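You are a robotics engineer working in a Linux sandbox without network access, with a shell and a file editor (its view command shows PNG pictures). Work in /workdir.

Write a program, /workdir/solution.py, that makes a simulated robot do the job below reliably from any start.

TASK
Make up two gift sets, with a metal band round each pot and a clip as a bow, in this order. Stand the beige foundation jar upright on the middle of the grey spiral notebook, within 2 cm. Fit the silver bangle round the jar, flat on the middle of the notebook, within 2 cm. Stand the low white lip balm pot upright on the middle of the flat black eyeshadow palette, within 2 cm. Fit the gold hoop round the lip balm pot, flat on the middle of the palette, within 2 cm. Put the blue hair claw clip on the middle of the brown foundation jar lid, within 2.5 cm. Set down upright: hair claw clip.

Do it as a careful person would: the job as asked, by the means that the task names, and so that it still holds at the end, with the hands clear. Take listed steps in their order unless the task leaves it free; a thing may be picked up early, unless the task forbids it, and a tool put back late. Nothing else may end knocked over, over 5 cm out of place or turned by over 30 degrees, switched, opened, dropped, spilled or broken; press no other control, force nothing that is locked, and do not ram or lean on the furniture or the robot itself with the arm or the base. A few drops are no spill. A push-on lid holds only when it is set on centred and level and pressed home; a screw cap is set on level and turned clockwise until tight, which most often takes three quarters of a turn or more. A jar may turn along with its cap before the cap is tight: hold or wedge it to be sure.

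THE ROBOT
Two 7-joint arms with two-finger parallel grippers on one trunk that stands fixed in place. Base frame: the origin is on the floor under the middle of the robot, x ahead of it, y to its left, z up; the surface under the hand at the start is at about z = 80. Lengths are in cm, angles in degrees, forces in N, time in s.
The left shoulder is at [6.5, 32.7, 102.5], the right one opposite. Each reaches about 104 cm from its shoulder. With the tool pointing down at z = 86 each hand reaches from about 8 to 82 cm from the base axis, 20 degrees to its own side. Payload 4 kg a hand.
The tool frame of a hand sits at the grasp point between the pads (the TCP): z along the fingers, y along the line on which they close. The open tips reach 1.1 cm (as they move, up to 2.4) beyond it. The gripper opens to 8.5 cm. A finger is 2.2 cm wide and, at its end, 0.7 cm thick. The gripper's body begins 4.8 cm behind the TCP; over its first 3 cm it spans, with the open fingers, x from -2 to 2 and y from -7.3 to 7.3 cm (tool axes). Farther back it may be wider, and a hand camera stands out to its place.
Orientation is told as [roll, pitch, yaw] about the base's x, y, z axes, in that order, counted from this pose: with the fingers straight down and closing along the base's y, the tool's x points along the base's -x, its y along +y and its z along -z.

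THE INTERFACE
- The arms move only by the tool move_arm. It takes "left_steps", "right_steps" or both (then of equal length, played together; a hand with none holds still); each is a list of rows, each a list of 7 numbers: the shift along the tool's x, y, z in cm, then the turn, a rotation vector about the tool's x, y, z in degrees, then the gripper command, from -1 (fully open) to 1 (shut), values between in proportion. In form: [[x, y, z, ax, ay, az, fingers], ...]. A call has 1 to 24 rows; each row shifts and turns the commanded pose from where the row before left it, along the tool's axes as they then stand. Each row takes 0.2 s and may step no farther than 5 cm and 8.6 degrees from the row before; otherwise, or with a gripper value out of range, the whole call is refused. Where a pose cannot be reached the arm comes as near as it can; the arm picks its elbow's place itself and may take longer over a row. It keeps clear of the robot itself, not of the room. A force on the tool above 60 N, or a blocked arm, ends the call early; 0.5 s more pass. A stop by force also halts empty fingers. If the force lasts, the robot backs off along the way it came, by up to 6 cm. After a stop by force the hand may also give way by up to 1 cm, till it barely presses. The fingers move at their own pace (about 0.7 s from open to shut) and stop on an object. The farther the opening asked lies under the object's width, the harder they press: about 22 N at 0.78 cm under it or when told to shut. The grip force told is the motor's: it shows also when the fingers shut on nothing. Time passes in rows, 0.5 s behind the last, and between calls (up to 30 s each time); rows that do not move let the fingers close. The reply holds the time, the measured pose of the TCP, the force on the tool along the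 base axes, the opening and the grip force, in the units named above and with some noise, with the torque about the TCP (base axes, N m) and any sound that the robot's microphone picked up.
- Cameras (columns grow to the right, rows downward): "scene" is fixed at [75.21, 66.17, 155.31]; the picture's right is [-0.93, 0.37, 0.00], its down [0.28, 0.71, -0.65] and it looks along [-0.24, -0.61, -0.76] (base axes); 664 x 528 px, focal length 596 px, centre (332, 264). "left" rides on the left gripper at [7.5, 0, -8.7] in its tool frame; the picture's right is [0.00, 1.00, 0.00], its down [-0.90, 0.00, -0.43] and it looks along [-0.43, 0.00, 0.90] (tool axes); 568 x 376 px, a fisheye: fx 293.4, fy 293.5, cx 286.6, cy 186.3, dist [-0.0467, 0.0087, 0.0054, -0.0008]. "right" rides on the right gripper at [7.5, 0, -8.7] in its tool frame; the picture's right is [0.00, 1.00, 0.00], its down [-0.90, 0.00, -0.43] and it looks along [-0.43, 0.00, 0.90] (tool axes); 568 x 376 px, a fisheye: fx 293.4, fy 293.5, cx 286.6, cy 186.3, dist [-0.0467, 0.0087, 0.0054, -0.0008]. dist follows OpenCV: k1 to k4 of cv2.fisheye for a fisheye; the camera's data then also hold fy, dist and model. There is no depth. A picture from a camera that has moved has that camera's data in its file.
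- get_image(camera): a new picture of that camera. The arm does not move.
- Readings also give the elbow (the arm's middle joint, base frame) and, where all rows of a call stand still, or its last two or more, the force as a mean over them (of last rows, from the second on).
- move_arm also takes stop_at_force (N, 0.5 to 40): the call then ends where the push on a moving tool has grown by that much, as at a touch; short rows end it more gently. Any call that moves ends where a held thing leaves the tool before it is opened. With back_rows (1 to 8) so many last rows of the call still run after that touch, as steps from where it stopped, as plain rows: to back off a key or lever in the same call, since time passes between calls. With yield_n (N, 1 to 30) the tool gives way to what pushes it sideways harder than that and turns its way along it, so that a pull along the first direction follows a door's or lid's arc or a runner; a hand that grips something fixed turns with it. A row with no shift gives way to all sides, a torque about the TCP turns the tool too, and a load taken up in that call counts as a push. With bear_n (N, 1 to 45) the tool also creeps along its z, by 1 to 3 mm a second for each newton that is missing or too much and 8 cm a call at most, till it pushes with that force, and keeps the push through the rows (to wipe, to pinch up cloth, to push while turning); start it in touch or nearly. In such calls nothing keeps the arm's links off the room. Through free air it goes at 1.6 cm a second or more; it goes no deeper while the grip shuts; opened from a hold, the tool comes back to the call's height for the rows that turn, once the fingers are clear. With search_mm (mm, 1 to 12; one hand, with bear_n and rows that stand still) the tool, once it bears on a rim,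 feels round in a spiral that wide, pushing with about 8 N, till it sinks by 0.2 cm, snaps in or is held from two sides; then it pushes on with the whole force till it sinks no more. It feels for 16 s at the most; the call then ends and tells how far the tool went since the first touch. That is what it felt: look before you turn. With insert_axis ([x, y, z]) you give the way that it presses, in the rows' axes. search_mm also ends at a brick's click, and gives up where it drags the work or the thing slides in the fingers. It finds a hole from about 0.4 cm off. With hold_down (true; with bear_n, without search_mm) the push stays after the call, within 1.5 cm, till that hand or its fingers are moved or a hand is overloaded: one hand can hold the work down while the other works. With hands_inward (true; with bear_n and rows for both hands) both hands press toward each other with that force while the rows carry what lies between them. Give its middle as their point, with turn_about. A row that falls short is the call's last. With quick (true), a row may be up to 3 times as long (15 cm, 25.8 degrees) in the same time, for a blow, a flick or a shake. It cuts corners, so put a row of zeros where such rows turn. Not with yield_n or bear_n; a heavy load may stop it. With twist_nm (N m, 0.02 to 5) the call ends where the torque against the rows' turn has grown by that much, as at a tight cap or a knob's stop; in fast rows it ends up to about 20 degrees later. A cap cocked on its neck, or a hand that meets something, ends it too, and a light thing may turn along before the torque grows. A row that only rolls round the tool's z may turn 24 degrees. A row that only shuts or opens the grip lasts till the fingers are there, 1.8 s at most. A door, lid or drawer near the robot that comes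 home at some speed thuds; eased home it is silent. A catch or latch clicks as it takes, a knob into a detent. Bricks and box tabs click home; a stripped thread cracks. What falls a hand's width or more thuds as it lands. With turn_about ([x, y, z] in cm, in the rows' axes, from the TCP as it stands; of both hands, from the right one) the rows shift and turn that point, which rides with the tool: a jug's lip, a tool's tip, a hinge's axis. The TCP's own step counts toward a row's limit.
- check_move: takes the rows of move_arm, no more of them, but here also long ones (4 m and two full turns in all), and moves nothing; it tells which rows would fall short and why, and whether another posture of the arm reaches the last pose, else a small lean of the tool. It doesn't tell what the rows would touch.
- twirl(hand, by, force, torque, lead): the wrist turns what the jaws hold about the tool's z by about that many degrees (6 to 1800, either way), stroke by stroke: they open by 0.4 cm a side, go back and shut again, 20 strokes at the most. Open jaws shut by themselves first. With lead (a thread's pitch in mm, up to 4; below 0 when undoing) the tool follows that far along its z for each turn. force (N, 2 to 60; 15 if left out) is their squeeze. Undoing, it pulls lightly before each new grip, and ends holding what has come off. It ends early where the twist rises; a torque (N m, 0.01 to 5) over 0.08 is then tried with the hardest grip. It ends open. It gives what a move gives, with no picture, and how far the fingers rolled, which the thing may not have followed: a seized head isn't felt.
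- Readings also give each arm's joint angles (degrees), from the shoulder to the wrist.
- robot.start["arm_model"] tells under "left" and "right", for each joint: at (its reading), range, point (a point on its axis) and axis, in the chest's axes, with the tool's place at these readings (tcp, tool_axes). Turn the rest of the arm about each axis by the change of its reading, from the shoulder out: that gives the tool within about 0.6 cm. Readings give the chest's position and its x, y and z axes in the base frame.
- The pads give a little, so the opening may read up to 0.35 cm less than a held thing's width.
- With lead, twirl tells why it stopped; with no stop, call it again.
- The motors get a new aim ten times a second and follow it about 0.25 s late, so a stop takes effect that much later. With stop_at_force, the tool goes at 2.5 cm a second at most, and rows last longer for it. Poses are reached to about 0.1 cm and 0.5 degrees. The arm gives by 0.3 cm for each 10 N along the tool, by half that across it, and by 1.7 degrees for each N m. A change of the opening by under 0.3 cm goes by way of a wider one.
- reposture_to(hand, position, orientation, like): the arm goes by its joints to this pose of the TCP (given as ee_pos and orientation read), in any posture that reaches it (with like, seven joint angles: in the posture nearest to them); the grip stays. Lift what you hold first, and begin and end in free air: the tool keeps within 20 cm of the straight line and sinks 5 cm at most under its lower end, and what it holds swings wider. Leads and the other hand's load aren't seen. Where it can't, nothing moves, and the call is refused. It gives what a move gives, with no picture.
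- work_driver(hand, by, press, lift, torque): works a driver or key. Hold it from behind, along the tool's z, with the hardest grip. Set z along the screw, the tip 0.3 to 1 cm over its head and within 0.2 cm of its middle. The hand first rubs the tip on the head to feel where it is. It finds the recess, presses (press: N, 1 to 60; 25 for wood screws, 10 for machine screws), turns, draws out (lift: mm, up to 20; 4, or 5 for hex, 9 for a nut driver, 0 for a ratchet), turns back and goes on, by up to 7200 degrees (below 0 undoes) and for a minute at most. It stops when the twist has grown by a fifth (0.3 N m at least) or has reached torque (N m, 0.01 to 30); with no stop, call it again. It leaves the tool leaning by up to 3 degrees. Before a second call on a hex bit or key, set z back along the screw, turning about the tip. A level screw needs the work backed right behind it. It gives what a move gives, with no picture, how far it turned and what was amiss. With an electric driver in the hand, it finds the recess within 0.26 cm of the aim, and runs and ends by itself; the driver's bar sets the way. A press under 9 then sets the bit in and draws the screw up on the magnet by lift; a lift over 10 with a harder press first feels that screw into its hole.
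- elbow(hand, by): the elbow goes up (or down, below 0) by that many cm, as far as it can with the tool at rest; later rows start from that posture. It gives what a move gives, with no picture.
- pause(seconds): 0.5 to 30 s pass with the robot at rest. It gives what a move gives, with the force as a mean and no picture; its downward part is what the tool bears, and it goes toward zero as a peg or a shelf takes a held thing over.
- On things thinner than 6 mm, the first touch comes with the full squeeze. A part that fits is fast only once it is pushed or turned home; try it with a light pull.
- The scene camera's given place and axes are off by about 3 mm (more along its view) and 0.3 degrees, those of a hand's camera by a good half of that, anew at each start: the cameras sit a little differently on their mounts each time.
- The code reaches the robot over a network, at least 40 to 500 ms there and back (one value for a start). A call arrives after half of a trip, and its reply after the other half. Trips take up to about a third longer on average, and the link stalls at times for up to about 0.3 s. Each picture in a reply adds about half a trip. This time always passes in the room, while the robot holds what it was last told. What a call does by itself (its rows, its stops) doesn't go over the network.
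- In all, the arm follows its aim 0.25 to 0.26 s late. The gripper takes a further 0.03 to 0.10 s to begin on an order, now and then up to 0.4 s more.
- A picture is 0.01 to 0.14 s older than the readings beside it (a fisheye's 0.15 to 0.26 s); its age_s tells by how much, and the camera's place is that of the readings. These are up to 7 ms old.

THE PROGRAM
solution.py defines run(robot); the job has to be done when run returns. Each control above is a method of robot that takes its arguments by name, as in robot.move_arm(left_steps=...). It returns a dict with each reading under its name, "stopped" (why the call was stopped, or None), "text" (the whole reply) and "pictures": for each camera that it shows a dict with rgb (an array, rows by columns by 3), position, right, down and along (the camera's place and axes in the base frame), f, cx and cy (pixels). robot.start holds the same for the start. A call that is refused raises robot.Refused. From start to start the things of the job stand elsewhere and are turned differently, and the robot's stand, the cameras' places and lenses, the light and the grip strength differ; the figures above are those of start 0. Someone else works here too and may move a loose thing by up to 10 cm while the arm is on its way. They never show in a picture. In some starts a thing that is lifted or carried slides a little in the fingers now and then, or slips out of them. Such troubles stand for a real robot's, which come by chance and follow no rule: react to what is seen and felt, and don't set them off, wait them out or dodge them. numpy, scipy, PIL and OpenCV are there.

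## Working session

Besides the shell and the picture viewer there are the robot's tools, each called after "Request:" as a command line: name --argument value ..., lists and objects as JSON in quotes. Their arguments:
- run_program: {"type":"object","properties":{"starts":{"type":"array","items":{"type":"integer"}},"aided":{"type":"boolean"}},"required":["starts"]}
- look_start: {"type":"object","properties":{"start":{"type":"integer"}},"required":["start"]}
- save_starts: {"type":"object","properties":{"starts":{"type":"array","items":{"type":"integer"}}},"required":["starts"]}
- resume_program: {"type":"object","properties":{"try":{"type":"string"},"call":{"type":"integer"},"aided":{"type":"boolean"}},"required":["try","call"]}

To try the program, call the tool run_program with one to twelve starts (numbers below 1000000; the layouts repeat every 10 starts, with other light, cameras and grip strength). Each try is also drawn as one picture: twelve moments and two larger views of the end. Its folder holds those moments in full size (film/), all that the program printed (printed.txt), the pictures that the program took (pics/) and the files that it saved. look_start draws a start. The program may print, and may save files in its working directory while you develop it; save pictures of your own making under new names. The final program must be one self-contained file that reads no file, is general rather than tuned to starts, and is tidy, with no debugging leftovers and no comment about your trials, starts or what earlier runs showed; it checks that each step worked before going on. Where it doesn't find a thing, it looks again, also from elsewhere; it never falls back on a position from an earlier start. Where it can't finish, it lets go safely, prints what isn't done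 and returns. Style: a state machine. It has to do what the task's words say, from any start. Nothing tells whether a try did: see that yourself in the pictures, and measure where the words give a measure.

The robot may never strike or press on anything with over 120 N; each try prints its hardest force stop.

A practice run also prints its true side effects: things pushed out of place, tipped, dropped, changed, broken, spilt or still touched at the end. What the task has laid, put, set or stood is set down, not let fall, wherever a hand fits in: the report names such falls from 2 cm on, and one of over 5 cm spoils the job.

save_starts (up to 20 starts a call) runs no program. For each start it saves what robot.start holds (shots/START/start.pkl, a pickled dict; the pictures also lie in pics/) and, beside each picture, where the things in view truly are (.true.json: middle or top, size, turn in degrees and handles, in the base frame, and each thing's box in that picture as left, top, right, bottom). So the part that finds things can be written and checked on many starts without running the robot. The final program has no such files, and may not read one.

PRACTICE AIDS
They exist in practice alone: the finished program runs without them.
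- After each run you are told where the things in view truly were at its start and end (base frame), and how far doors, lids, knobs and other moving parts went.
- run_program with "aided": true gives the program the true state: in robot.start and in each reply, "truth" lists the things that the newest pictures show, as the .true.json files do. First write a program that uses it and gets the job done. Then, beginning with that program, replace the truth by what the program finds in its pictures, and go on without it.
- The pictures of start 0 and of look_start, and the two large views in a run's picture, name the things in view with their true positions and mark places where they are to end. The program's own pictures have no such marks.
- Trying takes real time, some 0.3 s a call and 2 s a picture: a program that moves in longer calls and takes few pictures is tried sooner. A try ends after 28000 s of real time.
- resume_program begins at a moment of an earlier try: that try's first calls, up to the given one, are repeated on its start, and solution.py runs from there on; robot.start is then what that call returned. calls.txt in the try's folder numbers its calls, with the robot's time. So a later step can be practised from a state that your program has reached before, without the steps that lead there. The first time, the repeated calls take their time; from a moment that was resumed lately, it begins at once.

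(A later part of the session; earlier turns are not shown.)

```bash
cd /workdir; cat dev/src/b_see.py
```

```text
# ---------------------------------------------------------------------------- seeing

def blur(image, sigma):
    return cv2.GaussianBlur(image, (0, 0), sigma)


def shades(rgb):
    light = rgb.mean(-1)
    red, blue = ((rgb[..., k] - rgb[..., 1]) / (light + 0.03) for k in (0, 2))
    return light, red, blue


class View:
    """A white-balanced picture of the hand camera; `clear` marks what nothing known hides."""

    def __init__(self, picture, stance, opening, cast):
        self.stance, self.opening = stance, opening
        self.origin = np.array(picture['position'], np.float32)
        self.axes = np.array([picture[key] for key in ('right', 'down', 'along')], np.float32)
        self.focal = np.array([picture['f'], picture['fy']], np.float32)
        self.centre = np.array([picture['cx'], picture['cy']], np.float32)
        self.distortion = [float(k) for k in picture['dist']]
        rgb = np.asarray(picture['rgb'], np.float32) / 255
        rows, columns = np.indices(rgb.shape[:2])
        self.clear = np.hypot(columns - self.centre[0], rows - self.centre[1]) < self.focal[0]
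        fingers = [stance.placed(box_points(box, 1.0)) for box in finger_boxes(opening)]
        self.clear = self.without(fingers).clear
        pixels = rgb[self.clear]
        light = pixels.mean(1)
        level = np.percentile(light, 90)
        plain = (pixels.max(1) < 0.98) & (light > 0.8 * level) & (np.ptp(pixels, 1) < 0.15 * light)
        self.cast = np.median(pixels[plain] / light[plain, None], 0) if plain.sum() > 1000 else cast
        balanced = np.minimum(rgb / (self.cast * level), 1).astype(np.float32)
        self.rgb = np.where(rgb > 0.98, balanced.max(-1, keepdims=True), balanced)

    def pixel(self, points):
        rays = (np.asarray(points, np.float32) - self.origin) @ self.axes.T
        off_axis = np.hypot(rays[..., 0], rays[..., 1]) + 1e-6
        angle = np.minimum(np.arctan2(off_axis, rays[..., 2]), 1.5)
        square, (k1, k2, k3, k4) = angle * angle, self.distortion
        bent = angle * (1 + square * (k1 + square * (k2 + square * (k3 + square * k4))))
        return self.centre + self.focal * rays[..., :2] * (bent / off_axis)[..., None]

    def sample(self, image, points):
        pixels = self.pixel(points)
        return cv2.remap(image.astype(np.float32), pixels[..., 0], pixels[..., 1], cv2.INTER_LINEAR)

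    def without(self, shapes):
        """This view with convex shapes, each given by points, masked out."""
        hidden = np.zeros(self.clear.shape, np.uint8)
        for shape in shapes:
            outline = cv2.convexHull(np.round(self.pixel(shape)).astype(np.int32))
            cv2.fillConvexPoly(hidden, outline, 1)
        view = copy.copy(self)
        view.clear = self.clear & (cv2.dilate(hidden, np.ones((7, 7), np.uint8)) == 0)
        return view

    def correct(self, offset):
        """Shifts the camera on its mount by an offset in the tool frame."""
        self.origin = (self.origin + self.stance.axes @ offset).astype(np.float32)

    def bare_table(self, strict=False):
        """The pixels of large, even, white patches; if strict, of the largest alone."""
        light, red, blue = shades(blur(self.rgb, 0.8))
        dimmest, steepest = (0.68, 0.012) if strict else (0.62, 0.03)
        mask = (self.clear & (light > dimmest) & (np.hypot(red, blue) < 0.06)
                & (np.hypot(*np.gradient(light)) < steepest))
        labels, _ = ndimage.label(ndimage.binary_opening(mask, np.ones((3, 3))))
        areas = np.bincount(labels.ravel())
        areas[0] = 0
        return (areas >= max(300, areas.max() if strict else 0))[labels]


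def camera_offset(views):
    """How the camera sits off its given place, from where it shows the fingers' edges."""
    across_sight = np.array([[0.79, 0, 0.61], [0, 1, 0]])
    offsets = lattice(np.zeros(3), 0.5, 0.02, across_sight).reshape(-1, 1, 3)
    contrast = 0
    for view in views:
        y, z = view.opening / 2, tip_depth(view.opening)
        edges = []
        for side in (1, -1):
            edges += [(x, side * y, z, 0, -side, 0) for x in np.linspace(-0.9, 0.6, 6)]
            edges += [(-1.1, side * y, z - d, 0, -side, 0) for d in np.linspace(0.4, 2.5, 4)]
            edges += [(1.1, side * (y + d), z - 0.2, 1, 0, 0) for d in np.linspace(0.2, 0.6, 6)]
        points, outward = np.hsplit(np.array(edges), 2)
        beside, finger = (view.sample(view.rgb.mean(-1), view.stance.placed(points + d - offsets))
                          for d in (0.05 * outward, -0.05 * outward))
        contrast = contrast + np.maximum(beside - finger, 0).mean(1)
    weights = np.maximum(contrast - 0.93 * contrast.max(), 0)
    return weights @ offsets[:, 0] / weights.sum()


def evidence(views, points, step, colour):
    """What views show on a lattice: two fields of edge direction, the colour, and what is seen."""
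    total = np.zeros(points.shape[:2] + (4,), np.float32)
    for view in views:
        distance = np.linalg.norm(points - view.origin, axis=-1)
        clear = (view.sample(view.clear, points) > 0.99).astype(np.float32)
        weight = cv2.erode(clear, np.ones((3, 3))) * (30 / distance) ** 2
        if not weight.any():
            continue
        grain = float(np.median(distance[weight > 0]) / view.focal[0])
        image = view.sample(blur(view.rgb, max(0.5, 0.4 * step / grain)), points)
        sigma = max(grain / step, 0.7)
        gx, gy = np.gradient(blur(image, sigma), axis=(0, 1))
        straight, slanted, energy = (blur(product.sum(-1), 0.7) for product in
                                     (gx * gx - gy * gy, 2 * gx * gy, gx * gx + gy * gy))
        size = 2 * round(2.5 * sigma) + 1
        energy = cv2.dilate(energy, np.ones((size, size))) + 3 * (0.008 / sigma) ** 2
        fields = (straight / energy, slanted / energy, colour(*shades(image)), clear)
        total += np.dstack(fields) * weight[..., None]
    return [total[..., k] / (total[..., 3] + 1e-6) for k in range(4)]


def match(thing, fields, step, yaw):
    """For each point of a lattice, how well the evidence fits the thing with its middle there."""
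    straight, slanted, colour, seen = fields
    distance = thing.outside(lattice(np.zeros(3), thing.radius + 1.3, step), yaw)
    nx, ny = np.gradient(distance / step)

    def line(at):
        return np.exp(-0.5 * ((distance - at) / (0.6 * step)) ** 2)

    def total(field, kernel):
        return cv2.filter2D(field, -1, kernel.astype(np.float32), borderType=cv2.BORDER_CONSTANT)

    def count(kernel):
        return np.maximum(total(seen, kernel), 0.4 * kernel.sum())

    if thing.form == 'band':
        wire = thing.height
        rim = line(0.04) + line(-wire - 0.04)
        inner, outer = line(-wire / 2), line(0.5) + line(-wire - 0.5)
    else:
        rim, inner, outer = line(0), distance < 0, (distance > 0.2) & (distance < 1.2)
    inside, outside = (total(colour, kernel) / count(kernel) for kernel in (inner, outer))
    if thing.form == 'clip':
        return inside - outside
    edge = total(straight, rim * (nx * nx - ny * ny)) + total(slanted, rim * 2 * nx * ny)
    edge, blind = edge / count(rim), thing.looks.blind
    if thing.form == 'band':
        return edge * (blind + (1 - blind) * ramp(inside - outside, 0, 0.5))
    return edge * (blind + (1 - blind) * inside) + 0.2 * (inside - outside)


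def best_match(thing, views, centre, half, step, yaws, allowed=None, axes=np.eye(3)):
    """The place, within half of centre in the plane of axes, at which the thing fits best."""
    border = int((thing.radius + 1.3) / step)
    feet = lattice(centre, half + border * step, step, axes)
    valid = np.pad(np.ones(np.array(feet.shape[:2]) - 2 * border, bool), border)
    if allowed:
        valid &= allowed(feet)
    best = Place(centre, yaws[0], -1.0)
    if not valid.any():
        return best
    crop = tuple(slice(span.start - border, span.stop + border)
                 for span in ndimage.find_objects(valid.astype(int))[0])
    feet, valid = feet[crop], valid[crop]
    face = (thing.looks.face * axes[2]).astype(np.float32)
    fields = evidence(views, feet + face, step, thing.looks.colour)
    for yaw in yaws:
        scores = np.where(valid, match(thing, fields, step, yaw), -1)
        peak = np.unravel_index(scores.argmax(), scores.shape)
        if scores[peak] > best.score:
            best = Place(feet[peak].astype(float), yaw, float(scores[peak]))
    return best


def locate(thing, views, centre, half, allowed=None, yaw=None):
    """Finds a thing that stands at the height of centre: first coarsely, then finely."""
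    coarse, fine, turn = {'mat': (0.5, 0.15, 5), 'clip': (0.3, 0.06, 15)}.get(thing.form,
                                                                             (0.15, 0.05, 0))
    if thing.round:
        yaws, nudges = [yaw or 0], np.zeros(1)
    else:
        yaws = np.arange(0, 180, turn) if yaw is None else yaw + turn * np.arange(-2, 3)
        nudges = turn * np.linspace(-0.8, 0.8, 9)
    rough = best_match(thing, views, centre, half, coarse, yaws, allowed)
    if rough.score <= 0:
        return rough
    return best_match(thing, views, rough.foot, 2 * coarse, fine, rough.yaw + nudges)


def clasp_direction(band, views, foot):
    """The direction from a band's middle to the one spot where its wire looks different."""
    rays = np.array([toward(angle) for angle in range(0, 360, 2)])
    radii = band.radius - band.height / 2 + np.linspace(-1, 1, 15) * (band.height / 2 + 0.15)
    points = foot + band.looks.face * UP + rays[:, None] * radii[:, None]
    oddness = 0
    for view in views:
        strip = view.sample(view.rgb, points)
        before, after = (strip - np.roll(strip, shift, 0) for shift in (6, -6))
        odd = np.maximum(np.minimum(before, after), 0) - np.minimum(np.maximum(before, after), 0)
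        clear = ndimage.minimum_filter1d(view.sample(view.clear, points).min(1), 13, mode='wrap')
        oddness = oddness + ndimage.uniform_filter1d(odd.mean((1, 2)), 3, mode='wrap') * clear
    return 2.0 * np.argmax(oddness)
```

```bash
cd /workdir; cat dev/src/c_world.py
```

```text
# ---------------------------------------------------------------------------- the table

CELL = 0.4
GRID = lattice(np.array([65.0, 15.0, TABLE]), (50, 60), CELL)
UNKNOWN = TABLE + 45
MARGINS = np.array([0.0, 0.4, 0.8, 1.2, 2.0])
MARGIN_WEIGHTS = np.array([1.0, 0.4, 0.15, 0.06, 0.02])


def cell(points):
    index = np.round((points[..., :2] - GRID[0, 0, :2]) / CELL).astype(np.int32)
    return tuple(np.clip(index[..., k], 0, GRID.shape[k] - 1) for k in (0, 1))


def widened(heights, margin):
    reach = round(margin / CELL)
    disc = np.hypot(*np.mgrid[-reach:reach + 1, -reach:reach + 1]) <= reach + 0.3
    return cv2.dilate(heights, disc.astype(np.uint8))


class Table:
    """The table top as a rectangle; `heading` points from its front edge to its back."""

    def __init__(self, views):
        bare = np.any([view.sample(view.bare_table(strict=True), GRID) > 0.9 for view in views], 0)
        labels, patches = ndimage.label(bare)
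        if not patches:
            raise Setback('no table is in sight')
        points = GRID[labels == 1 + np.argmax(np.bincount(labels.ravel())[1:])]

        def front_length(heading):
            depth = (points - SHOULDER) @ toward(heading)
            front = np.percentile(depth, 0.2)
            return np.sum(depth < front + 1) * (front > 15)

        self.heading = max(np.arange(-90, 90, 0.5), key=front_length)
        self.axes = np.array([toward(self.heading + 90), toward(self.heading)])
        self.low, self.high = np.percentile(points @ self.axes.T, (0.1, 99.9), 0)

    def point(self, along, back):
        """The point so far from the right end and so far behind the front edge."""
        return (self.low + (along, back)) @ self.axes + TABLE * UP

    def inset(self, points):
        """How far points lie inside the edges."""
        spots = points @ self.axes.T
        return np.minimum(spots - self.low, self.high - spots).min(-1)

    def open_air(self, points):
        """Whether points lie on the robot's side of the table or close beside its ends."""
        back = points @ self.axes[1]
        inset = self.inset(points)
        return (back < self.low[1] + 1) | ((inset < 1) & (inset > -8) & (back < self.high[1] - 4))


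class World:
    """What is known: the table, how high its clutter may stand, and where the things are."""

    def __init__(self, table):
        self.table = table
        self.clutter = np.where(table.open_air(GRID), TABLE, UNKNOWN).astype(np.float32)
        self.places = {}

    def carve(self, view):
        """Lowers the clutter wherever the view sees past it to the bare table."""
        cells = np.argwhere((self.clutter > TABLE) & (self.table.inset(GRID) > 0))
        levels = np.arange(0, min(36, view.origin[2] - TABLE - 5), 0.5, dtype=np.float32)
        points = GRID[tuple(cells.T)][:, None] + levels[:, None] * UP.astype(np.float32)
        stretch = (view.origin[2] - TABLE) / (view.origin[2] - points[..., 2:])
        hits = view.origin + (points - view.origin) * stretch
        bare = view.bare_table()
        free = np.vstack([view.sample(bare, part) for part in np.array_split(points, 4)]) > 0.5
        free &= self.table.inset(hits) > 0
        lowest = np.where(free.any(1), TABLE + levels[free.argmax(1)], UNKNOWN)
        self.clutter[tuple(cells.T)] = np.minimum(self.clutter[tuple(cells.T)], lowest)

    def outside(self, thing, points):
        place = self.places[thing]
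        return thing.outside(points - place.foot, place.yaw)

    def note(self, thing, place):
        self.places[thing] = place
        self.clutter[self.outside(thing, GRID) < thing.looks.rim + 0.7] = TABLE

    def top(self, thing):
        return self.places[thing].foot + thing.height * UP

    def hull(self, thing):
        place = self.places[thing]
        return place.foot + thing.hull(place.yaw)

    def heights(self, without=()):
        """The height of all that stands about, but for the things named."""
        clutter = ndimage.grey_opening(self.clutter, 3)
        heights = np.where(clutter > TABLE + 1, clutter + 0.5, clutter)
        tall = widened(np.where(clutter > TABLE + 12, clutter + 3, TABLE).astype(np.float32), 0.8)
        heights = np.maximum(heights, tall)
        for thing in set(self.places) - set(without):
            covered = self.outside(thing, GRID) < thing.looks.rim + 0.05
            heights[covered] = np.maximum(heights[covered], self.top(thing)[2])
        return heights.astype(np.float32)

    def crowding(self, without=()):
        """A cost function for points that reach into things or into the margins round them."""
        heights = self.heights(without)
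        layers = np.dstack([widened(heights, margin) for margin in MARGINS])

        def cost(points):
            depth = np.clip(layers[cell(points)] - points[:, 2:] - 0.1, 0, 1)
            return np.sqrt(depth.sum(0)) @ MARGIN_WEIGHTS

        return cost

    # -- finding

    def seats(self, thing):
        """The heights at which a thing may stand, each with a test for where it may."""
        others = [other for other in self.places if other is not thing]

        def on_table(points):
            free = (self.table.inset(points) > 0) & (apart(points, SHOULDER) < FARTHEST)
            for other in others:
                free &= self.outside(other, points) > 0
            return free

        yield TABLE, on_table
        for other in others:
            if thing.form != 'mat' and (other.form == 'mat' or (other, thing) == (JAR, CLIP)):
                yield self.top(other)[2], lambda points, seat=other: self.outside(seat, points) < 0

    def unhidden(self, thing, views):
        """The views without the solid things that may stand before this one."""
        solids = [self.hull(other) for other in self.places
                  if other is not thing and other.form in ('pot', 'clip')
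                  and self.top(other)[2] > self.top(thing)[2]]
        return [view.without(solids) for view in views]

    def search(self, thing, views, centre, half):
        """Notes the best sighting of a thing round centre, if it is good enough."""
        best = max((locate(thing, views, at_height(centre, z), half, allowed)
                    for z, allowed in self.seats(thing)), key=lambda place: place.score)
        return self.accept(thing, best, thing.looks.sure)

    def confirm(self, thing, views):
        """Notes the exact place of a thing, if it still is about where it was."""
        last, views = self.places[thing], self.unhidden(thing, views)
        place = locate(thing, views, last.foot, 1.2, yaw=last.yaw)
        if thing.form == 'mat':
            # A mat that has been shifted along an edge still half fits its old place.
            shifted = locate(thing, views, last.foot, 11, lambda feet: self.table.inset(feet) > 1)
            if shifted.score > max(1.3 * place.score, thing.looks.sure):
                place = shifted
        return self.accept(thing, place, 0.7 * thing.looks.sure)

    def accept(self, thing, place, least):
        if place.score >= least:
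            self.note(thing, place)
        return place.score >= least

    def track(self, thing, views):
        """Finds a thing where it was or, given views from several places, near there."""
        return self.confirm(thing, views) or (
            len(views) > 1 and self.search(thing, views, self.places[thing].foot, 14))

    def done(self, step):
        if not all(thing in self.places for thing in (step.thing, step.host, step.seat)):
            return False
        foot, middle = self.places[step.thing].foot, self.top(step.seat)
        return (abs(foot[2] - middle[2]) < 0.1 and apart(foot, middle) < step.within
                and apart(foot, self.top(step.host)) < step.within)

    # -- planning

    def viewpoint(self, point, height, opening, heading, used):
        """A free stance from which the camera looks down on a point, away from the used places."""
        crowding, heights, hand = self.crowding(), self.heights(), hand_points(opening)
        ahead = bearing(point - SHOULDER)

        def cost(stance):
            camera = stance.placed(CAMERA)
            sight = np.linspace(at_height(point, point[2] + 7), camera, 30)
            return (5 * crowding(stance.moved(-2 * UP).placed(hand)) + stance.strain()
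                    + 3 * np.any(heights[cell(sight)] > sight[:, 2])
                    + 0.05 * abs(apart(camera, point) - 3) + 0.004 * abs(stance.heading - heading)
                    + sum(2 * ramp(apart(camera, other), 9, 3) for other in used))

        return min((Stance.bringing(CAMERA, point + height * UP - back * toward(ahead + turn),
                                    ahead + turn, tilt)
                    for turn in range(-75, 76, 15) for tilt in (30, 40) for back in (3, 8, 14, 22)),
                   key=cost)

    def grasp(self, thing):
        """The best stance in which to grip a thing, and its cost."""
        place, grip = self.places[thing], thing.grip
        crowding, hand = self.crowding([thing]), hand_points(grip.opening)
        ahead = bearing(place.foot - SHOULDER)
        # A band is gripped across two flats of its twelve-sided wire, a clip across its jaws.
        first, pitch = {'band': (place.yaw + 15, 30), 'clip': (place.yaw, 180)}.get(thing.form, (0, 5))
        headings = ahead + (first - ahead) % pitch + np.arange(-180, 180, pitch)

        def cost(stance):
            return (crowding(stance.placed(hand)) + stance.strain() + stance.moved(4 * UP).strain()
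                    + 0.1 * grip.tilts.index(stance.tilt) + 0.003 * abs(stance.heading - ahead))

        best = min((grasp_stance(thing, place.foot, heading, tilt)
                    for heading in headings for tilt in grip.tilts), key=cost)
        return best, cost(best)

    def setting(self, hold, foot, heading, without):
        """The best stance in which to set the held thing's foot down at a point."""
        crowding, hand = self.crowding(without), hand_points(hold.thing.grip.opening)
        ahead = bearing(foot - SHOULDER)
        return min((Stance.bringing(hold.foot, foot, ahead + turn, hold.tilt)
                    for turn in range(-120, 121, 5)),
                   key=lambda stance: crowding(stance.placed(hand)) + stance.strain()
                   + 0.003 * abs(stance.heading - heading))

    def free_spot(self, thing, near):
        """A roomy point of the table, close to near."""
        bare = (self.heights([thing]) <= TABLE) & (self.table.inset(GRID) > 0)
        room = ndimage.distance_transform_edt(bare) * CELL - thing.radius
        cost = (apart(GRID, near) + 100 * ramp(room, 4, 0)
                + 5 * np.maximum(apart(GRID, SHOULDER) - 68, 0))
        return GRID[np.unravel_index(cost.argmin(), cost.shape)].astype(float)

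    def route(self, start, goal, body, load=None):
        """Stances from above start to above goal, over the low things and round the tall ones.

        body: points of the hand and its load in the tool frame. A load is carried low and away
        from the table's edge, so that it would not fall far.
        """
        heights = self.heights([load])
        tall = heights > TABLE + 20
        layers = np.dstack([widened(np.where(kind, heights, TABLE), margin)
                            for kind in (~tall, tall) for margin in (0.4, 2.0)])
        spacing = 3 * CELL
        shift = np.round((goal.position - start.position)[:2] / spacing).astype(int)
        spots = lattice(start.position + spacing * np.append(shift // 2, 0),
                        (abs(shift) // 2 + 12) * spacing, spacing)
        turns = int(np.ceil(np.abs(np.subtract(goal[1:], start[1:])).max() / 8))
        attitudes = np.linspace(start[1:], goal[1:], turns + 1)
        lowest = TABLE if load else min(start.position[2], goal.position[2])
        edge_price = 4 * ramp(self.table.inset(spots), 5, 0) if load else 0
        levels, prices, grazes = [], [], []
        for heading, tilt in attitudes:
            points = underside(body @ Stance(None, heading, tilt).axes.T)
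            floors = (layers[cell(spots[:, :, None] + points)] - points[:, 2:]).max(2)
            narrow, wide, tall_narrow, tall_wide = np.moveaxis(floors, -1, 0)
            level = np.maximum(np.minimum(wide, narrow + 3) + 1.2, lowest)
            strain = Stance(np.dstack([spots[..., :2], level]), heading, tilt).strain()
            levels.append(level)
            grazes.append(tall_narrow > level)
            prices.append(1 + 0.2 * np.maximum(wide - lowest, 0) + edge_price + strain
                          + 10 * (tall_wide > level) + 300 * grazes[-1])
        levels, first = np.array(levels), np.array(spots.shape[:2]) // 2 - shift // 2
        nodes = cheapest_path(np.array(prices), levels, (0, *first), (turns, *(first + shift)))
        if np.array(grazes)[tuple(nodes[2:-2].T)].any():
            raise Setback('there is no free way for the hand')
        along = ndimage.maximum_filter1d(levels[tuple(nodes.T)], 5, mode='nearest')
        way = [Stance(at_height(spots[i, j], z), *attitudes[k])
               for (k, i, j), z in zip(nodes, along)]
        return way[:-1:2] + [goal._replace(position=at_height(goal.position, along[-1]))]


def grasp_stance(thing, foot, heading, tilt):
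    """The stance in which the open fingers stand ready to shut on a thing."""
    grip, tip = thing.grip, tip_depth(thing.width)
    if thing.form == 'band':
        # Only the lower corners of tilted fingertips reach down to the wire.
        middle = np.clip(0.08 * cos(tilt) / max(sin(tilt), 0.01), 0.3, 1.1) - 1.1
        stance = Stance.bringing(np.array([middle, 0, tip]), foot, heading, tilt)
        tip = tip_depth(grip.opening)
    else:
        stance = Stance.bringing(np.array([0, 0, tip - grip.depth]), foot, heading, tilt)
    z = foot[2] + grip.gap + tip * cos(tilt) + 1.1 * sin(tilt)
    return stance._replace(position=at_height(stance.position, z))


def underside(points):
    """Of points, the lowest over each small square of the table."""
    points = points[np.argsort(points[:, 2])]
    _, first = np.unique(np.round(points[:, :2] / 0.8), axis=0, return_index=True)
    return points[first].astype(np.float32)


def cheapest_path(prices, levels, first, last):
    """The indices of the cheapest way through a lattice of (attitude, x, y) nodes."""
    index = np.arange(prices.size).reshape(prices.shape)
    edges = []
    for move in itertools.product((0, 1), (-1, 0, 1), (-1, 0, 1)):
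        here, there = (tuple(slice(max(0, sign * m), n + min(0, sign * m))
                             for m, n in zip(move, prices.shape)) for sign in (-1, 1))
        cost = (np.linalg.norm(move) * (prices[here] + prices[there]) / 2
                + abs(levels[here] - levels[there]))
        edges.append([cost.ravel(), index[here].ravel(), index[there].ravel()])
    costs, sources, targets = map(np.concatenate, zip(*edges))
    graph = sparse.csr_matrix((costs, (sources, targets)), (index.size, index.size))
    _, before = sparse.csgraph.dijkstra(graph, indices=index[first], return_predecessors=True)
    nodes = [index[last]]
    while nodes[-1] != index[first]:
        nodes.append(before[nodes[-1]])
    return np.column_stack(np.unravel_index(nodes[::-1], prices.shape))
```

```bash
cd /workdir; cat dev/src/d_job.py; cat dev/src/z_tail.py
```

```text
# ---------------------------------------------------------------------------- the arm

FINGERS_DOWN = np.diag([-1.0, 1.0, -1.0])
HOME = Stance(np.array([42.0, 30.0, 108.0]), 0.0, 35.0)
HOME_JOINTS = [0, 10, 0, 90, 0, 60, 0]
RIGHT_REST = np.array([28.0, -28.0, 108.0])

# foot: the thing's foot in the tool frame; tilt: of the hand when the thing is level;
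# yaw: the thing's, from the hand's heading; width: the fingers' opening on it.
Hold = namedtuple('Hold', 'thing foot tilt yaw width')


class Setback(Exception):
    """Something did not go as planned."""


class Arm:
    """One arm: turns poses into rows and keeps the newest readings."""

    def __init__(self, robot, side):
        self.robot, self.side = robot, side
        self.readings = robot.start
        self.opening = WIDEST
        self.colour_cast = np.ones(3)
        self.aim = self.pose

    def read(self, name):
        return self.readings[f'{self.side}_{name}']

    @property
    def pose(self):
        turn = Rotation.from_euler('xyz', self.read('orientation'), degrees=True)
        return np.array(self.read('ee_pos')), turn.as_matrix() @ FINGERS_DOWN

    @property
    def stance(self):
        position, axes = self.pose
        heading = bearing(np.cross(UP, axes[:, 1]))
        return Stance(position, heading, np.degrees(np.arctan2(axes[2, 0], -axes[2, 2])))

    def row(self, shift=(0, 0, 0), turn=(0, 0, 0)):
        return [float(value) for value in (*shift, *turn, 1 - 2 * self.opening / WIDEST)]

    def send(self, rows, **options):
        """Plays rows; returns why they were stopped, if they were."""
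        for first in range(0, len(rows), 24):
            steps = {f'{self.side}_steps': rows[first:first + 24]}
            self.readings = self.robot.move_arm(**steps, **options)
            if self.readings['stopped']:
                break
        if self.readings['stopped'] or np.linalg.norm(self.pose[0] - self.aim[0]) > 0.8:
            self.aim = self.pose
        return self.readings['stopped']

    def play(self, poses, pace, **options):
        """Goes through (position, axes) poses by at most pace cm a row."""
        rows = []
        for position, axes in poses:
            shift, current = position - self.aim[0], self.aim[1]
            turn = Rotation.from_matrix(current.T @ axes).as_rotvec(degrees=True)
            count = int(np.ceil(max(np.linalg.norm(shift) / pace, np.linalg.norm(turn) / 8.2, 1)))
            for _ in range(count):
                rows.append(self.row(current.T @ shift / count, turn / count))
                current = current @ Rotation.from_rotvec(turn / count, degrees=True).as_matrix()
            self.aim = position, axes
        return self.send(rows, **options)

    def go(self, *stances, pace=3.5):
        """Goes through stances in free air."""
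        stopped = self.play([(stance.position, stance.axes) for stance in stances], pace)
        if stopped:
            raise Setback(stopped)

    def align(self, stance):
        """Goes to a stance, and tries again while the hand stands noticeably off it."""
        for _ in range(3):
            self.go(stance, pace=1.0)
            error = self.stance.position - stance.position
            if np.linalg.norm(error) < 0.12:
                return
            self.aim = self.aim[0] + 0.7 * error, self.aim[1]

    def rise(self, by):
        self.go(self.stance.moved(by * UP), pace=1.2)

    def lower(self, z, pace):
        """Goes straight down to a height; tells whether a touch ended that sooner."""
        stopped = self.play([(at_height(self.aim[0], z), self.aim[1])], pace, stop_at_force=3)
        if stopped and 'left the tool' in stopped:
            raise Setback(stopped)
        return bool(stopped)

    def set_fingers(self, opening):
        if opening != self.opening:
            self.opening = opening
            self.send([self.row()])

    def swing_to(self, stance, joints):
        angles = Rotation.from_matrix(stance.axes @ FINGERS_DOWN).as_euler('xyz', degrees=True)
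        self.readings = self.robot.reposture_to(hand=self.side, position=stance.position.tolist(),
                                                orientation=angles.tolist(), like=joints)
        self.aim = self.pose

    def keep_elbow_up(self):
        if abs(self.read('joint angles')[2]) > 25:
            try:
                self.readings = self.robot.elbow(hand=self.side, by=30)
            except self.robot.Refused:
                pass

    def settle(self):
        self.readings = self.robot.pause(seconds=0.5)

    def picture(self):
        """A picture of the hand's camera; the hand rests first, since pictures come late."""
        self.settle()
        picture = self.robot.get_image(camera=self.side)['pictures'][self.side]
        view = View(picture, self.stance, self.read('width'), self.colour_cast)
        self.colour_cast = view.cast
        return view


# ---------------------------------------------------------------------------- the job

class State(Enum):
    PREPARE = auto()
    SURVEY = auto()
    CHOOSE = auto()
    FIND = auto()
    APPROACH = auto()
    GRIP = auto()
    CARRY = auto()
    PUT = auto()
    CHECK = auto()
    RECOVER = auto()
    LAY_DOWN = auto()
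    REVIEW = auto()
    LEAVE = auto()
    END = auto()


class Job:
    """The state machine. Each state is the method of its name and returns the next state."""

    MOST_TRIES = 8
    MOST_SETBACKS = 25

    def __init__(self, robot):
        self.robot = robot
        self.arm = Arm(robot, 'left')
        self.camera_offset = np.zeros(3)
        self.table = self.world = self.step = self.stance = self.hold = None
        self.views = []
        self.tries = Counter()
        self.missing = set()
        self.reviewed = False
        self.setbacks = self.put_tries = 0

    def run(self):
        state = State.PREPARE
        while state is not State.END:
            try:
                state = getattr(self, state.name.lower())()
            except (Setback, self.robot.Refused) as setback:
                print(f'Setback in {state.name}: {setback}')
                self.setbacks += 1
                if state is State.LEAVE:
                    break
                going_on = self.world and self.setbacks < self.MOST_SETBACKS
                state = State.RECOVER if going_on else State.LEAVE
        undone = [step for step in STEPS if not self.done(step)]
        for step in undone:
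            print(f'Not done: {step.words}.')
        if not undone:
            print('Both gift sets are made up.')

    def done(self, step):
        return bool(self.world) and step.thing not in self.missing and self.world.done(step)

    # -- moving and looking

    def travel(self, goal):
        """Takes the hand, and what it holds, to a stance by a free way."""
        start, body, load = self.arm.stance, hand_points(self.arm.read('width')), None
        if self.hold:
            load = self.hold.thing
            body = np.vstack([body, (self.load_hull() - start.position) @ start.axes])
        way = self.world.route(start, goal, body, load)
        if way[0].position[2] > start.position[2] + 0.5:
            self.arm.go(way[0], pace=2.0)
        if way[-1].position[2] > goal.position[2] + 0.5:
            self.arm.go(*way)
            self.arm.go(goal, pace=2.0)
        else:
            self.arm.go(*way[:-1], goal)
        self.check_hold()
        self.arm.keep_elbow_up()

    def look(self):
        view = self.arm.picture()
        view.correct(self.camera_offset)
        return view

    def glance(self, point, earlier=(), height=24):
        """Looks down on a point from a place that the earlier views did not have."""
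        self.travel(self.world.viewpoint(point, height, self.arm.opening, self.arm.stance.heading,
                                         [view.origin for view in earlier]))
        view = self.look()
        self.world.carve(view)
        return view

    def sweep_stances(self):
        """Stances along the table's front edge, as far as the arm reaches, from left to right."""
        stances = []
        for along in np.arange(13, (self.table.high - self.table.low)[0] + 13, 12):
            position = self.table.point(along, -2) + 23 * UP
            stance = min((Stance(position, self.table.heading + 5, tilt) for tilt in (35, 30, 42)),
                         key=Stance.strain)
            if stance.strain() < 2:
                stances.append(stance)
        return stances[::-1]

    def look_over_back(self):
        depth = (self.table.high - self.table.low)[1]
        return [self.glance(self.table.point(along, 0.7 * depth), height=30) for along in (16, 32)]

    def search_table(self, things, views):
        """Looks for things all over the part of the table that the views cover."""
        centre = np.mean([view.origin for view in views], 0) + 12 * toward(self.table.heading)
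        for thing in things:
            if self.world.search(thing, views, centre, 42):
                self.missing.discard(thing)
            else:
                self.missing.add(thing)

    def seek(self, thing):
        """Finds a thing afresh: from up to three sides where it last was, then everywhere."""
        self.views = []
        if thing in self.world.places:
            for _ in range(3):
                self.views.append(self.glance(self.world.places[thing].foot, self.views))
                if self.world.track(thing, self.views):
                    self.missing.discard(thing)
                    return
        self.views = []
        for stance in self.sweep_stances():
            self.travel(stance.moved(-2 * (self.tries[self.step] % 3) * UP))
            self.views.append(self.look())
        self.views += self.look_over_back()
        self.search_table([thing], self.views)
        if thing in self.missing:
            self.tries[self.step] += 2
            raise Setback(f'the {thing.name} is not to be seen')

    # -- holding

    def load_place(self):
        stance = self.arm.stance
        return Place(stance.placed(self.hold.foot), stance.heading + self.hold.yaw)

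    def load_hull(self):
        place = self.load_place()
        return place.foot + self.hold.thing.hull(place.yaw)

    def still_held(self):
        return self.arm.read('width') > self.hold.thing.width - 0.6

    def check_hold(self):
        if self.hold and not self.still_held():
            raise Setback(f'the {self.hold.thing.name} has slipped out')

    def measure_band(self, view):
        """Corrects the hold by how the view shows the band to lie in the fingers."""
        stance, foot = self.arm.stance, self.load_place().foot
        sightings = {}
        for pitch in range(-30, 31, 10):
            plane = Stance(None, stance.heading, pitch).axes.T * [[1], [-1], [-1]]
            sightings[pitch] = best_match(self.hold.thing, [view], foot, 0.9, 0.05, [0], axes=plane)
        pitch = max(sightings, key=lambda angle: sightings[angle].score * (1 - abs(angle) / 80))
        if sightings[pitch].score < 0.15:
            raise Setback(f'the {self.hold.thing.name} lies askew in the fingers')
        foot = stance.axes.T @ (sightings[pitch].foot - stance.position)
        self.hold = self.hold._replace(foot=foot, tilt=self.hold.tilt - pitch)

    def set_down(self, stance):
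        """Lowers the load till its seat takes it and lets go; False if it meets something first."""
        thing, z = self.hold.thing, stance.position[2]
        if self.arm.lower(z + 0.9, 0.5):
            return False
        # A band is let go just above its seat, since the fingertips reach as deep as it does.
        self.arm.lower(z + 0.2 if thing.form == 'band' else z - 1.8, 0.25)
        self.check_hold()
        place = self.load_place()
        self.arm.set_fingers(thing.grip.opening)
        seat = stance.placed(self.hold.foot)[2]
        self.world.note(thing, place._replace(foot=at_height(place.foot, seat)))
        self.hold = None
        self.arm.rise(3)
        return True

    # -- states

    def prepare(self):
        right = Arm(self.robot, 'right')
        right.play([(RIGHT_REST, right.aim[1])], 4.0)
        self.arm.swing_to(HOME, HOME_JOINTS)
        self.views = [self.arm.picture()]
        self.table = Table(self.views)
        return State.SURVEY

    def survey(self):
        for stance in self.sweep_stances():
            self.arm.go(stance)
            self.views.append(self.arm.picture())
        self.camera_offset = camera_offset(self.views)
        for view in self.views:
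            view.correct(self.camera_offset)
        self.table = Table(self.views)
        self.world = World(self.table)
        for view in self.views:
            self.world.carve(view)
        self.search_table([NOTEBOOK, PALETTE], self.views)
        self.views += self.look_over_back()
        self.search_table([thing for thing in THINGS if thing not in self.world.places], self.views)
        return State.CHOOSE

    def choose(self):
        for step in STEPS:
            ready = all(self.done(other) for other in STEPS if other.thing is step.host)
            if ready and not self.done(step) and self.tries[step] < self.MOST_TRIES:
                self.step, self.reviewed = step, False
                self.tries[step] += 1
                return State.FIND
        return State.LEAVE if self.reviewed else State.REVIEW

    def find(self):
        thing, host = self.step.thing, self.step.host
        if host in self.missing or host not in self.world.places:
            self.seek(host)
        self.arm.set_fingers(thing.grip.opening)
        self.seek(thing)
        if thing.form == 'band':
            place = self.world.places[thing]
            clasp = clasp_direction(thing, self.views[-1:], place.foot)
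            self.world.note(thing, place._replace(yaw=clasp))
        return State.CHOOSE if self.done(self.step) else State.APPROACH

    def approach(self):
        thing = self.step.thing
        stance, cost = self.world.grasp(thing)
        if cost > 12:
            raise Setback(f'the hand has no room to grip the {thing.name}')
        before = self.world.places[thing]
        self.travel(stance.moved(max(3, thing.height - thing.grip.gap + 1.5) * UP))
        if thing.height > 3 and self.arm.lower(stance.position[2] + 3, 0.5):
            raise Setback(f'the fingers met something above the {thing.name}')
        if not self.world.confirm(thing, [self.look()]):
            raise Setback(f'the {thing.name} is no longer where it was')
        place = self.world.places[thing]
        if np.linalg.norm(place.foot - before.foot) > 0.6:
            raise Setback(f'the {thing.name} has moved')
        heading = stance.heading + (place.yaw - before.yaw) / 2
        self.stance = grasp_stance(thing, place.foot, heading, stance.tilt)
        return State.GRIP

    def grip(self):
        thing, z = self.step.thing, self.stance.position[2]
        place = self.world.places[thing]
        self.arm.align(self.stance.moved((1.5 if thing.form == 'band' else 3) * UP))
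        self.arm.lower(z - 0.5 if thing.form == 'band' else z, 0.5)
        if self.arm.stance.position[2] > z + 0.6:
            raise Setback(f'the fingers met something beside the {thing.name}')
        self.arm.set_fingers(thing.width - (1.5 if thing.form == 'band' else 1.0))
        width, stance = self.arm.read('width'), self.arm.stance
        if abs(width - thing.width) > 0.5:
            raise Setback(f'the fingers missed the {thing.name}')
        if thing.form == 'band' and width > thing.width - 0.11 and self.tries[self.step] < 3:
            # The fingers sit on two corners of the wire, where it can twist out.
            self.arm.set_fingers(thing.grip.opening)
            self.arm.rise(1.5)
            self.tries[self.step] += 1
            self.stance = grasp_stance(thing, place.foot, stance.heading + 15, self.stance.tilt)
            return State.GRIP
        foot = stance.axes.T @ (place.foot - stance.position) * [1, 0, 1]
        self.hold = Hold(thing, foot, self.stance.tilt, place.yaw - stance.heading, width)
        self.put_tries = 0
        del self.world.places[thing]
        self.arm.rise(1.5)
        self.check_hold()
        return State.CARRY

    def put_stance(self, heading=None):
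        """The stance that sets the load on the middle of its host, and the height to come from."""
        thing, host, seat = self.step[:3]
        foot = at_height(self.world.top(host), self.world.top(seat)[2])
        if heading is None:
            stance = self.world.setting(self.hold, foot, self.arm.stance.heading, [host])
        else:
            stance = Stance.bringing(self.hold.foot, foot, heading, self.hold.tilt)
        return stance, self.world.top(host)[2] - foot[2] + 1.3

    def carry(self):
        thing, host = self.step.thing, self.step.host
        self.put_tries += 1
        if self.put_tries > 4:
            raise Setback(f'the {thing.name} does not go into its place')
        stance, above = self.put_stance()
        # A clip would hide its host from the camera, so the hand first stops short of it.
        short = 4.5 if thing.form == 'clip' else 0
        self.travel(stance.moved(above * UP - short * toward(stance.heading)))
        view, before = self.look(), self.world.places[host].foot
        self.check_hold()
        if thing.form == 'band':
            self.measure_band(view)
        else:
            view = view.without([self.load_hull()])
        if not self.world.confirm(host, [view]) and host.form == 'pot':
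            self.missing.add(host)
            raise Setback(f'the {host.name} is no longer where it was')
        if apart(self.world.places[host].foot, before) > 1 or self.hold.tilt != stance.tilt:
            return State.CARRY
        self.stance = stance
        return State.PUT

    def put(self):
        stance, above = self.put_stance(self.stance.heading)
        self.arm.align(stance.moved(above * UP))
        if self.set_down(stance):
            return State.CHECK
        self.arm.go(stance.moved(above * UP), pace=1.0)
        return State.CARRY

    def check(self):
        self.seek(self.step.thing)
        for other in {self.step.host, self.step.seat}:
            self.world.track(other, self.views)
        return State.CHOOSE

    def recover(self):
        self.arm.settle()
        if self.hold and self.still_held():
            return State.LAY_DOWN
        if self.hold:
            foot = self.load_place().foot
            self.world.places[self.hold.thing] = Place(at_height(foot, TABLE))
            self.missing.add(self.hold.thing)
            self.hold = None
        else:
            self.arm.set_fingers(self.step.thing.grip.opening if self.step else WIDEST)
        self.arm.rise(np.clip(TABLE + 12 - self.arm.stance.position[2], 0, 8))
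        return State.CHOOSE

    def lay_down(self):
        foot = self.world.free_spot(self.hold.thing, self.arm.stance.position)
        stance = self.world.setting(self.hold, foot, self.arm.stance.heading, [])
        self.travel(stance.moved(2.5 * UP))
        if not self.set_down(stance) and not self.set_down(self.arm.stance):
            raise Setback(f'the {self.hold.thing.name} cannot be laid down')
        return State.CHOOSE

    def review(self):
        """Looks once more at the sets, to see that later steps left the earlier ones whole."""
        self.reviewed = True
        for mat in (NOTEBOOK, PALETTE):
            steps = [step for step in STEPS if step.seat is mat and self.done(step)]
            if steps and self.step.host is not steps[0].thing:
                self.seek(steps[0].thing)
                self.world.track(mat, self.views)
                for step in steps[1:]:
                    if not self.world.track(step.thing, self.views):
                        self.seek(step.thing)
        return State.CHOOSE

    def leave(self):
        if self.hold and self.still_held():
            self.arm.lower(TABLE, 0.4)
            self.arm.set_fingers(self.hold.thing.grip.opening)
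        self.hold = None
        if self.world:
            self.travel(HOME)
        return State.END


def run(robot):
    Job(robot).run()


# ======================= development tracing (not part of the final program)
import json as _json, time as _time, builtins as _b, traceback as _tb
_LOG = []; _T = {}; _S = {'state': '', 'job': None}
def _tr(*a):
    open('trace.txt', 'a').write(' '.join(str(x) for x in a) + '\n')
def print(*a):
    t = ' '.join(str(x) for x in a); _tr('!!', t)
    j = _S['job']; _b.print('[%s %.0fs] ' % (j.step.thing.name.split()[-1] if j and j.step else '', j.arm.readings['t'] if j else 0) + t[:130])
def _r(x, n=2): return np.round(np.asarray(x, float), n).tolist()
def _wrap(cls, name, after):
    f = getattr(cls, name)
    def g(self, *a, **k):
        out = f(self, *a, **k); after(self, out, *a, **k); return out
    setattr(cls, name, g)
def _sent(s, out, rows, **k):
    st = s.stance; txt = [l for l in s.readings['text'].split('\n') if 'sound' in l or 'heard' in l or 'short' in l]
    _tr('  mv', len(rows), k or '', 't', s.readings['t'], _r(st.position), 'h%.0f t%.0f' % st[1:], 'err', _r(st.position - s.aim[0]), 'q', np.round(s.read('joint angles')).astype(int).tolist(), 'F', s.read('force'), 'w', s.read('width'), s.read('grasp_force'), (out or '')[:100], txt or '')
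_wrap(Arm, 'send', _sent)
def _true(th):
    t = _T.get({'hoop': 'hoop earring', 'spiral notebook': 'notebook cover'}.get(th.name, th.name))
    if not t: return None, None
    c = np.array(t['centre'])
    if th is CLIP: c[:2] += 0.6 * toward(t['yaw'] + 90)[:2]
    return c, t
def _acc(s, out, th, place, least):
    c, t = _true(th)
    _tr('  see', th.name, 'OK' if out else 'no', '%.2f' % place.score, _r(place.foot), 'yaw %.0f' % place.yaw, '' if c is None else 'err %s tilt %s yaw %s z %s' % (_r((place.foot - c)[:2]), t.get('tilt'), t.get('yaw'), t.get('foot_top_z')))
_wrap(World, 'accept', _acc)
_wrap(World, 'grasp', lambda s, out, th: _tr('  grasp', th.name, _r(out[0].position), 'h%.0f t%.0f' % out[0][1:], 'cost %.2f' % out[1], 'yaw %.0f' % s.places[th].yaw))
_wrap(Job, 'measure_band', lambda s, out, v: _tr('  band', _r(s.hold.foot), 'tilt', s.hold.tilt, 'true', (lambda c, t: '' if c is None else (_r(s.arm.stance.axes.T @ (c - s.hold.thing.height / 2 * UP - s.arm.stance.position)), t['tilt']))(*_true(s.hold.thing))))
def _state(name):
    f = getattr(Job, name)
    def g(self):
        _S['state'] = name; _S['job'] = self; t = _time.process_time()
        _tr('==', name.upper(), self.step.thing.name if self.step else '', 't', self.arm.readings['t'], 'cpu %.0f' % t)
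        return f(self)
    setattr(Job, name, g)
for _s in State:
    if _s is not State.END: _state(_s.name.lower())
class _Robot:
    def __init__(s, r): s._r = r
    def __getattr__(s, n): return getattr(s._r, n)
    def get_image(s, camera):
        out = s._r.get_image(camera=camera); j = _S['job']; seen = out.get('truth', [])
        for t in seen:
            if t['name'] == 'hair claw clip' and t['size'][0] < 4: continue
            _T[t['name']] = t
        p, R = j.arm.pose; h = j.hold
        _LOG.append(dict(tag=_S['state'] + (' ' + j.step.thing.name if j.step else ''), cam=camera, seen=seen, truth=dict(_T), p=p.tolist(), R=R.tolist(), w=j.arm.read('width'), off=_r(j.camera_offset, 3),
                         places={k.name: [_r(v.foot), float(v.yaw)] for k, v in j.world.places.items()} if j.world else {}, hold=h and [h.thing.name, _r(h.foot), float(h.tilt), float(h.yaw)]))
        _json.dump(_LOG, open('log.json', 'w')); _tr('  pic', len(_LOG) - 1)
        return out
def run(robot):
    job = Job(_Robot(robot))
    try: job.run()
    finally:
        if job.world: np.save('heights.npy', job.world.heights().astype(np.float16))
        _tr('END', job.arm.readings['t'], _time.process_time())
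```

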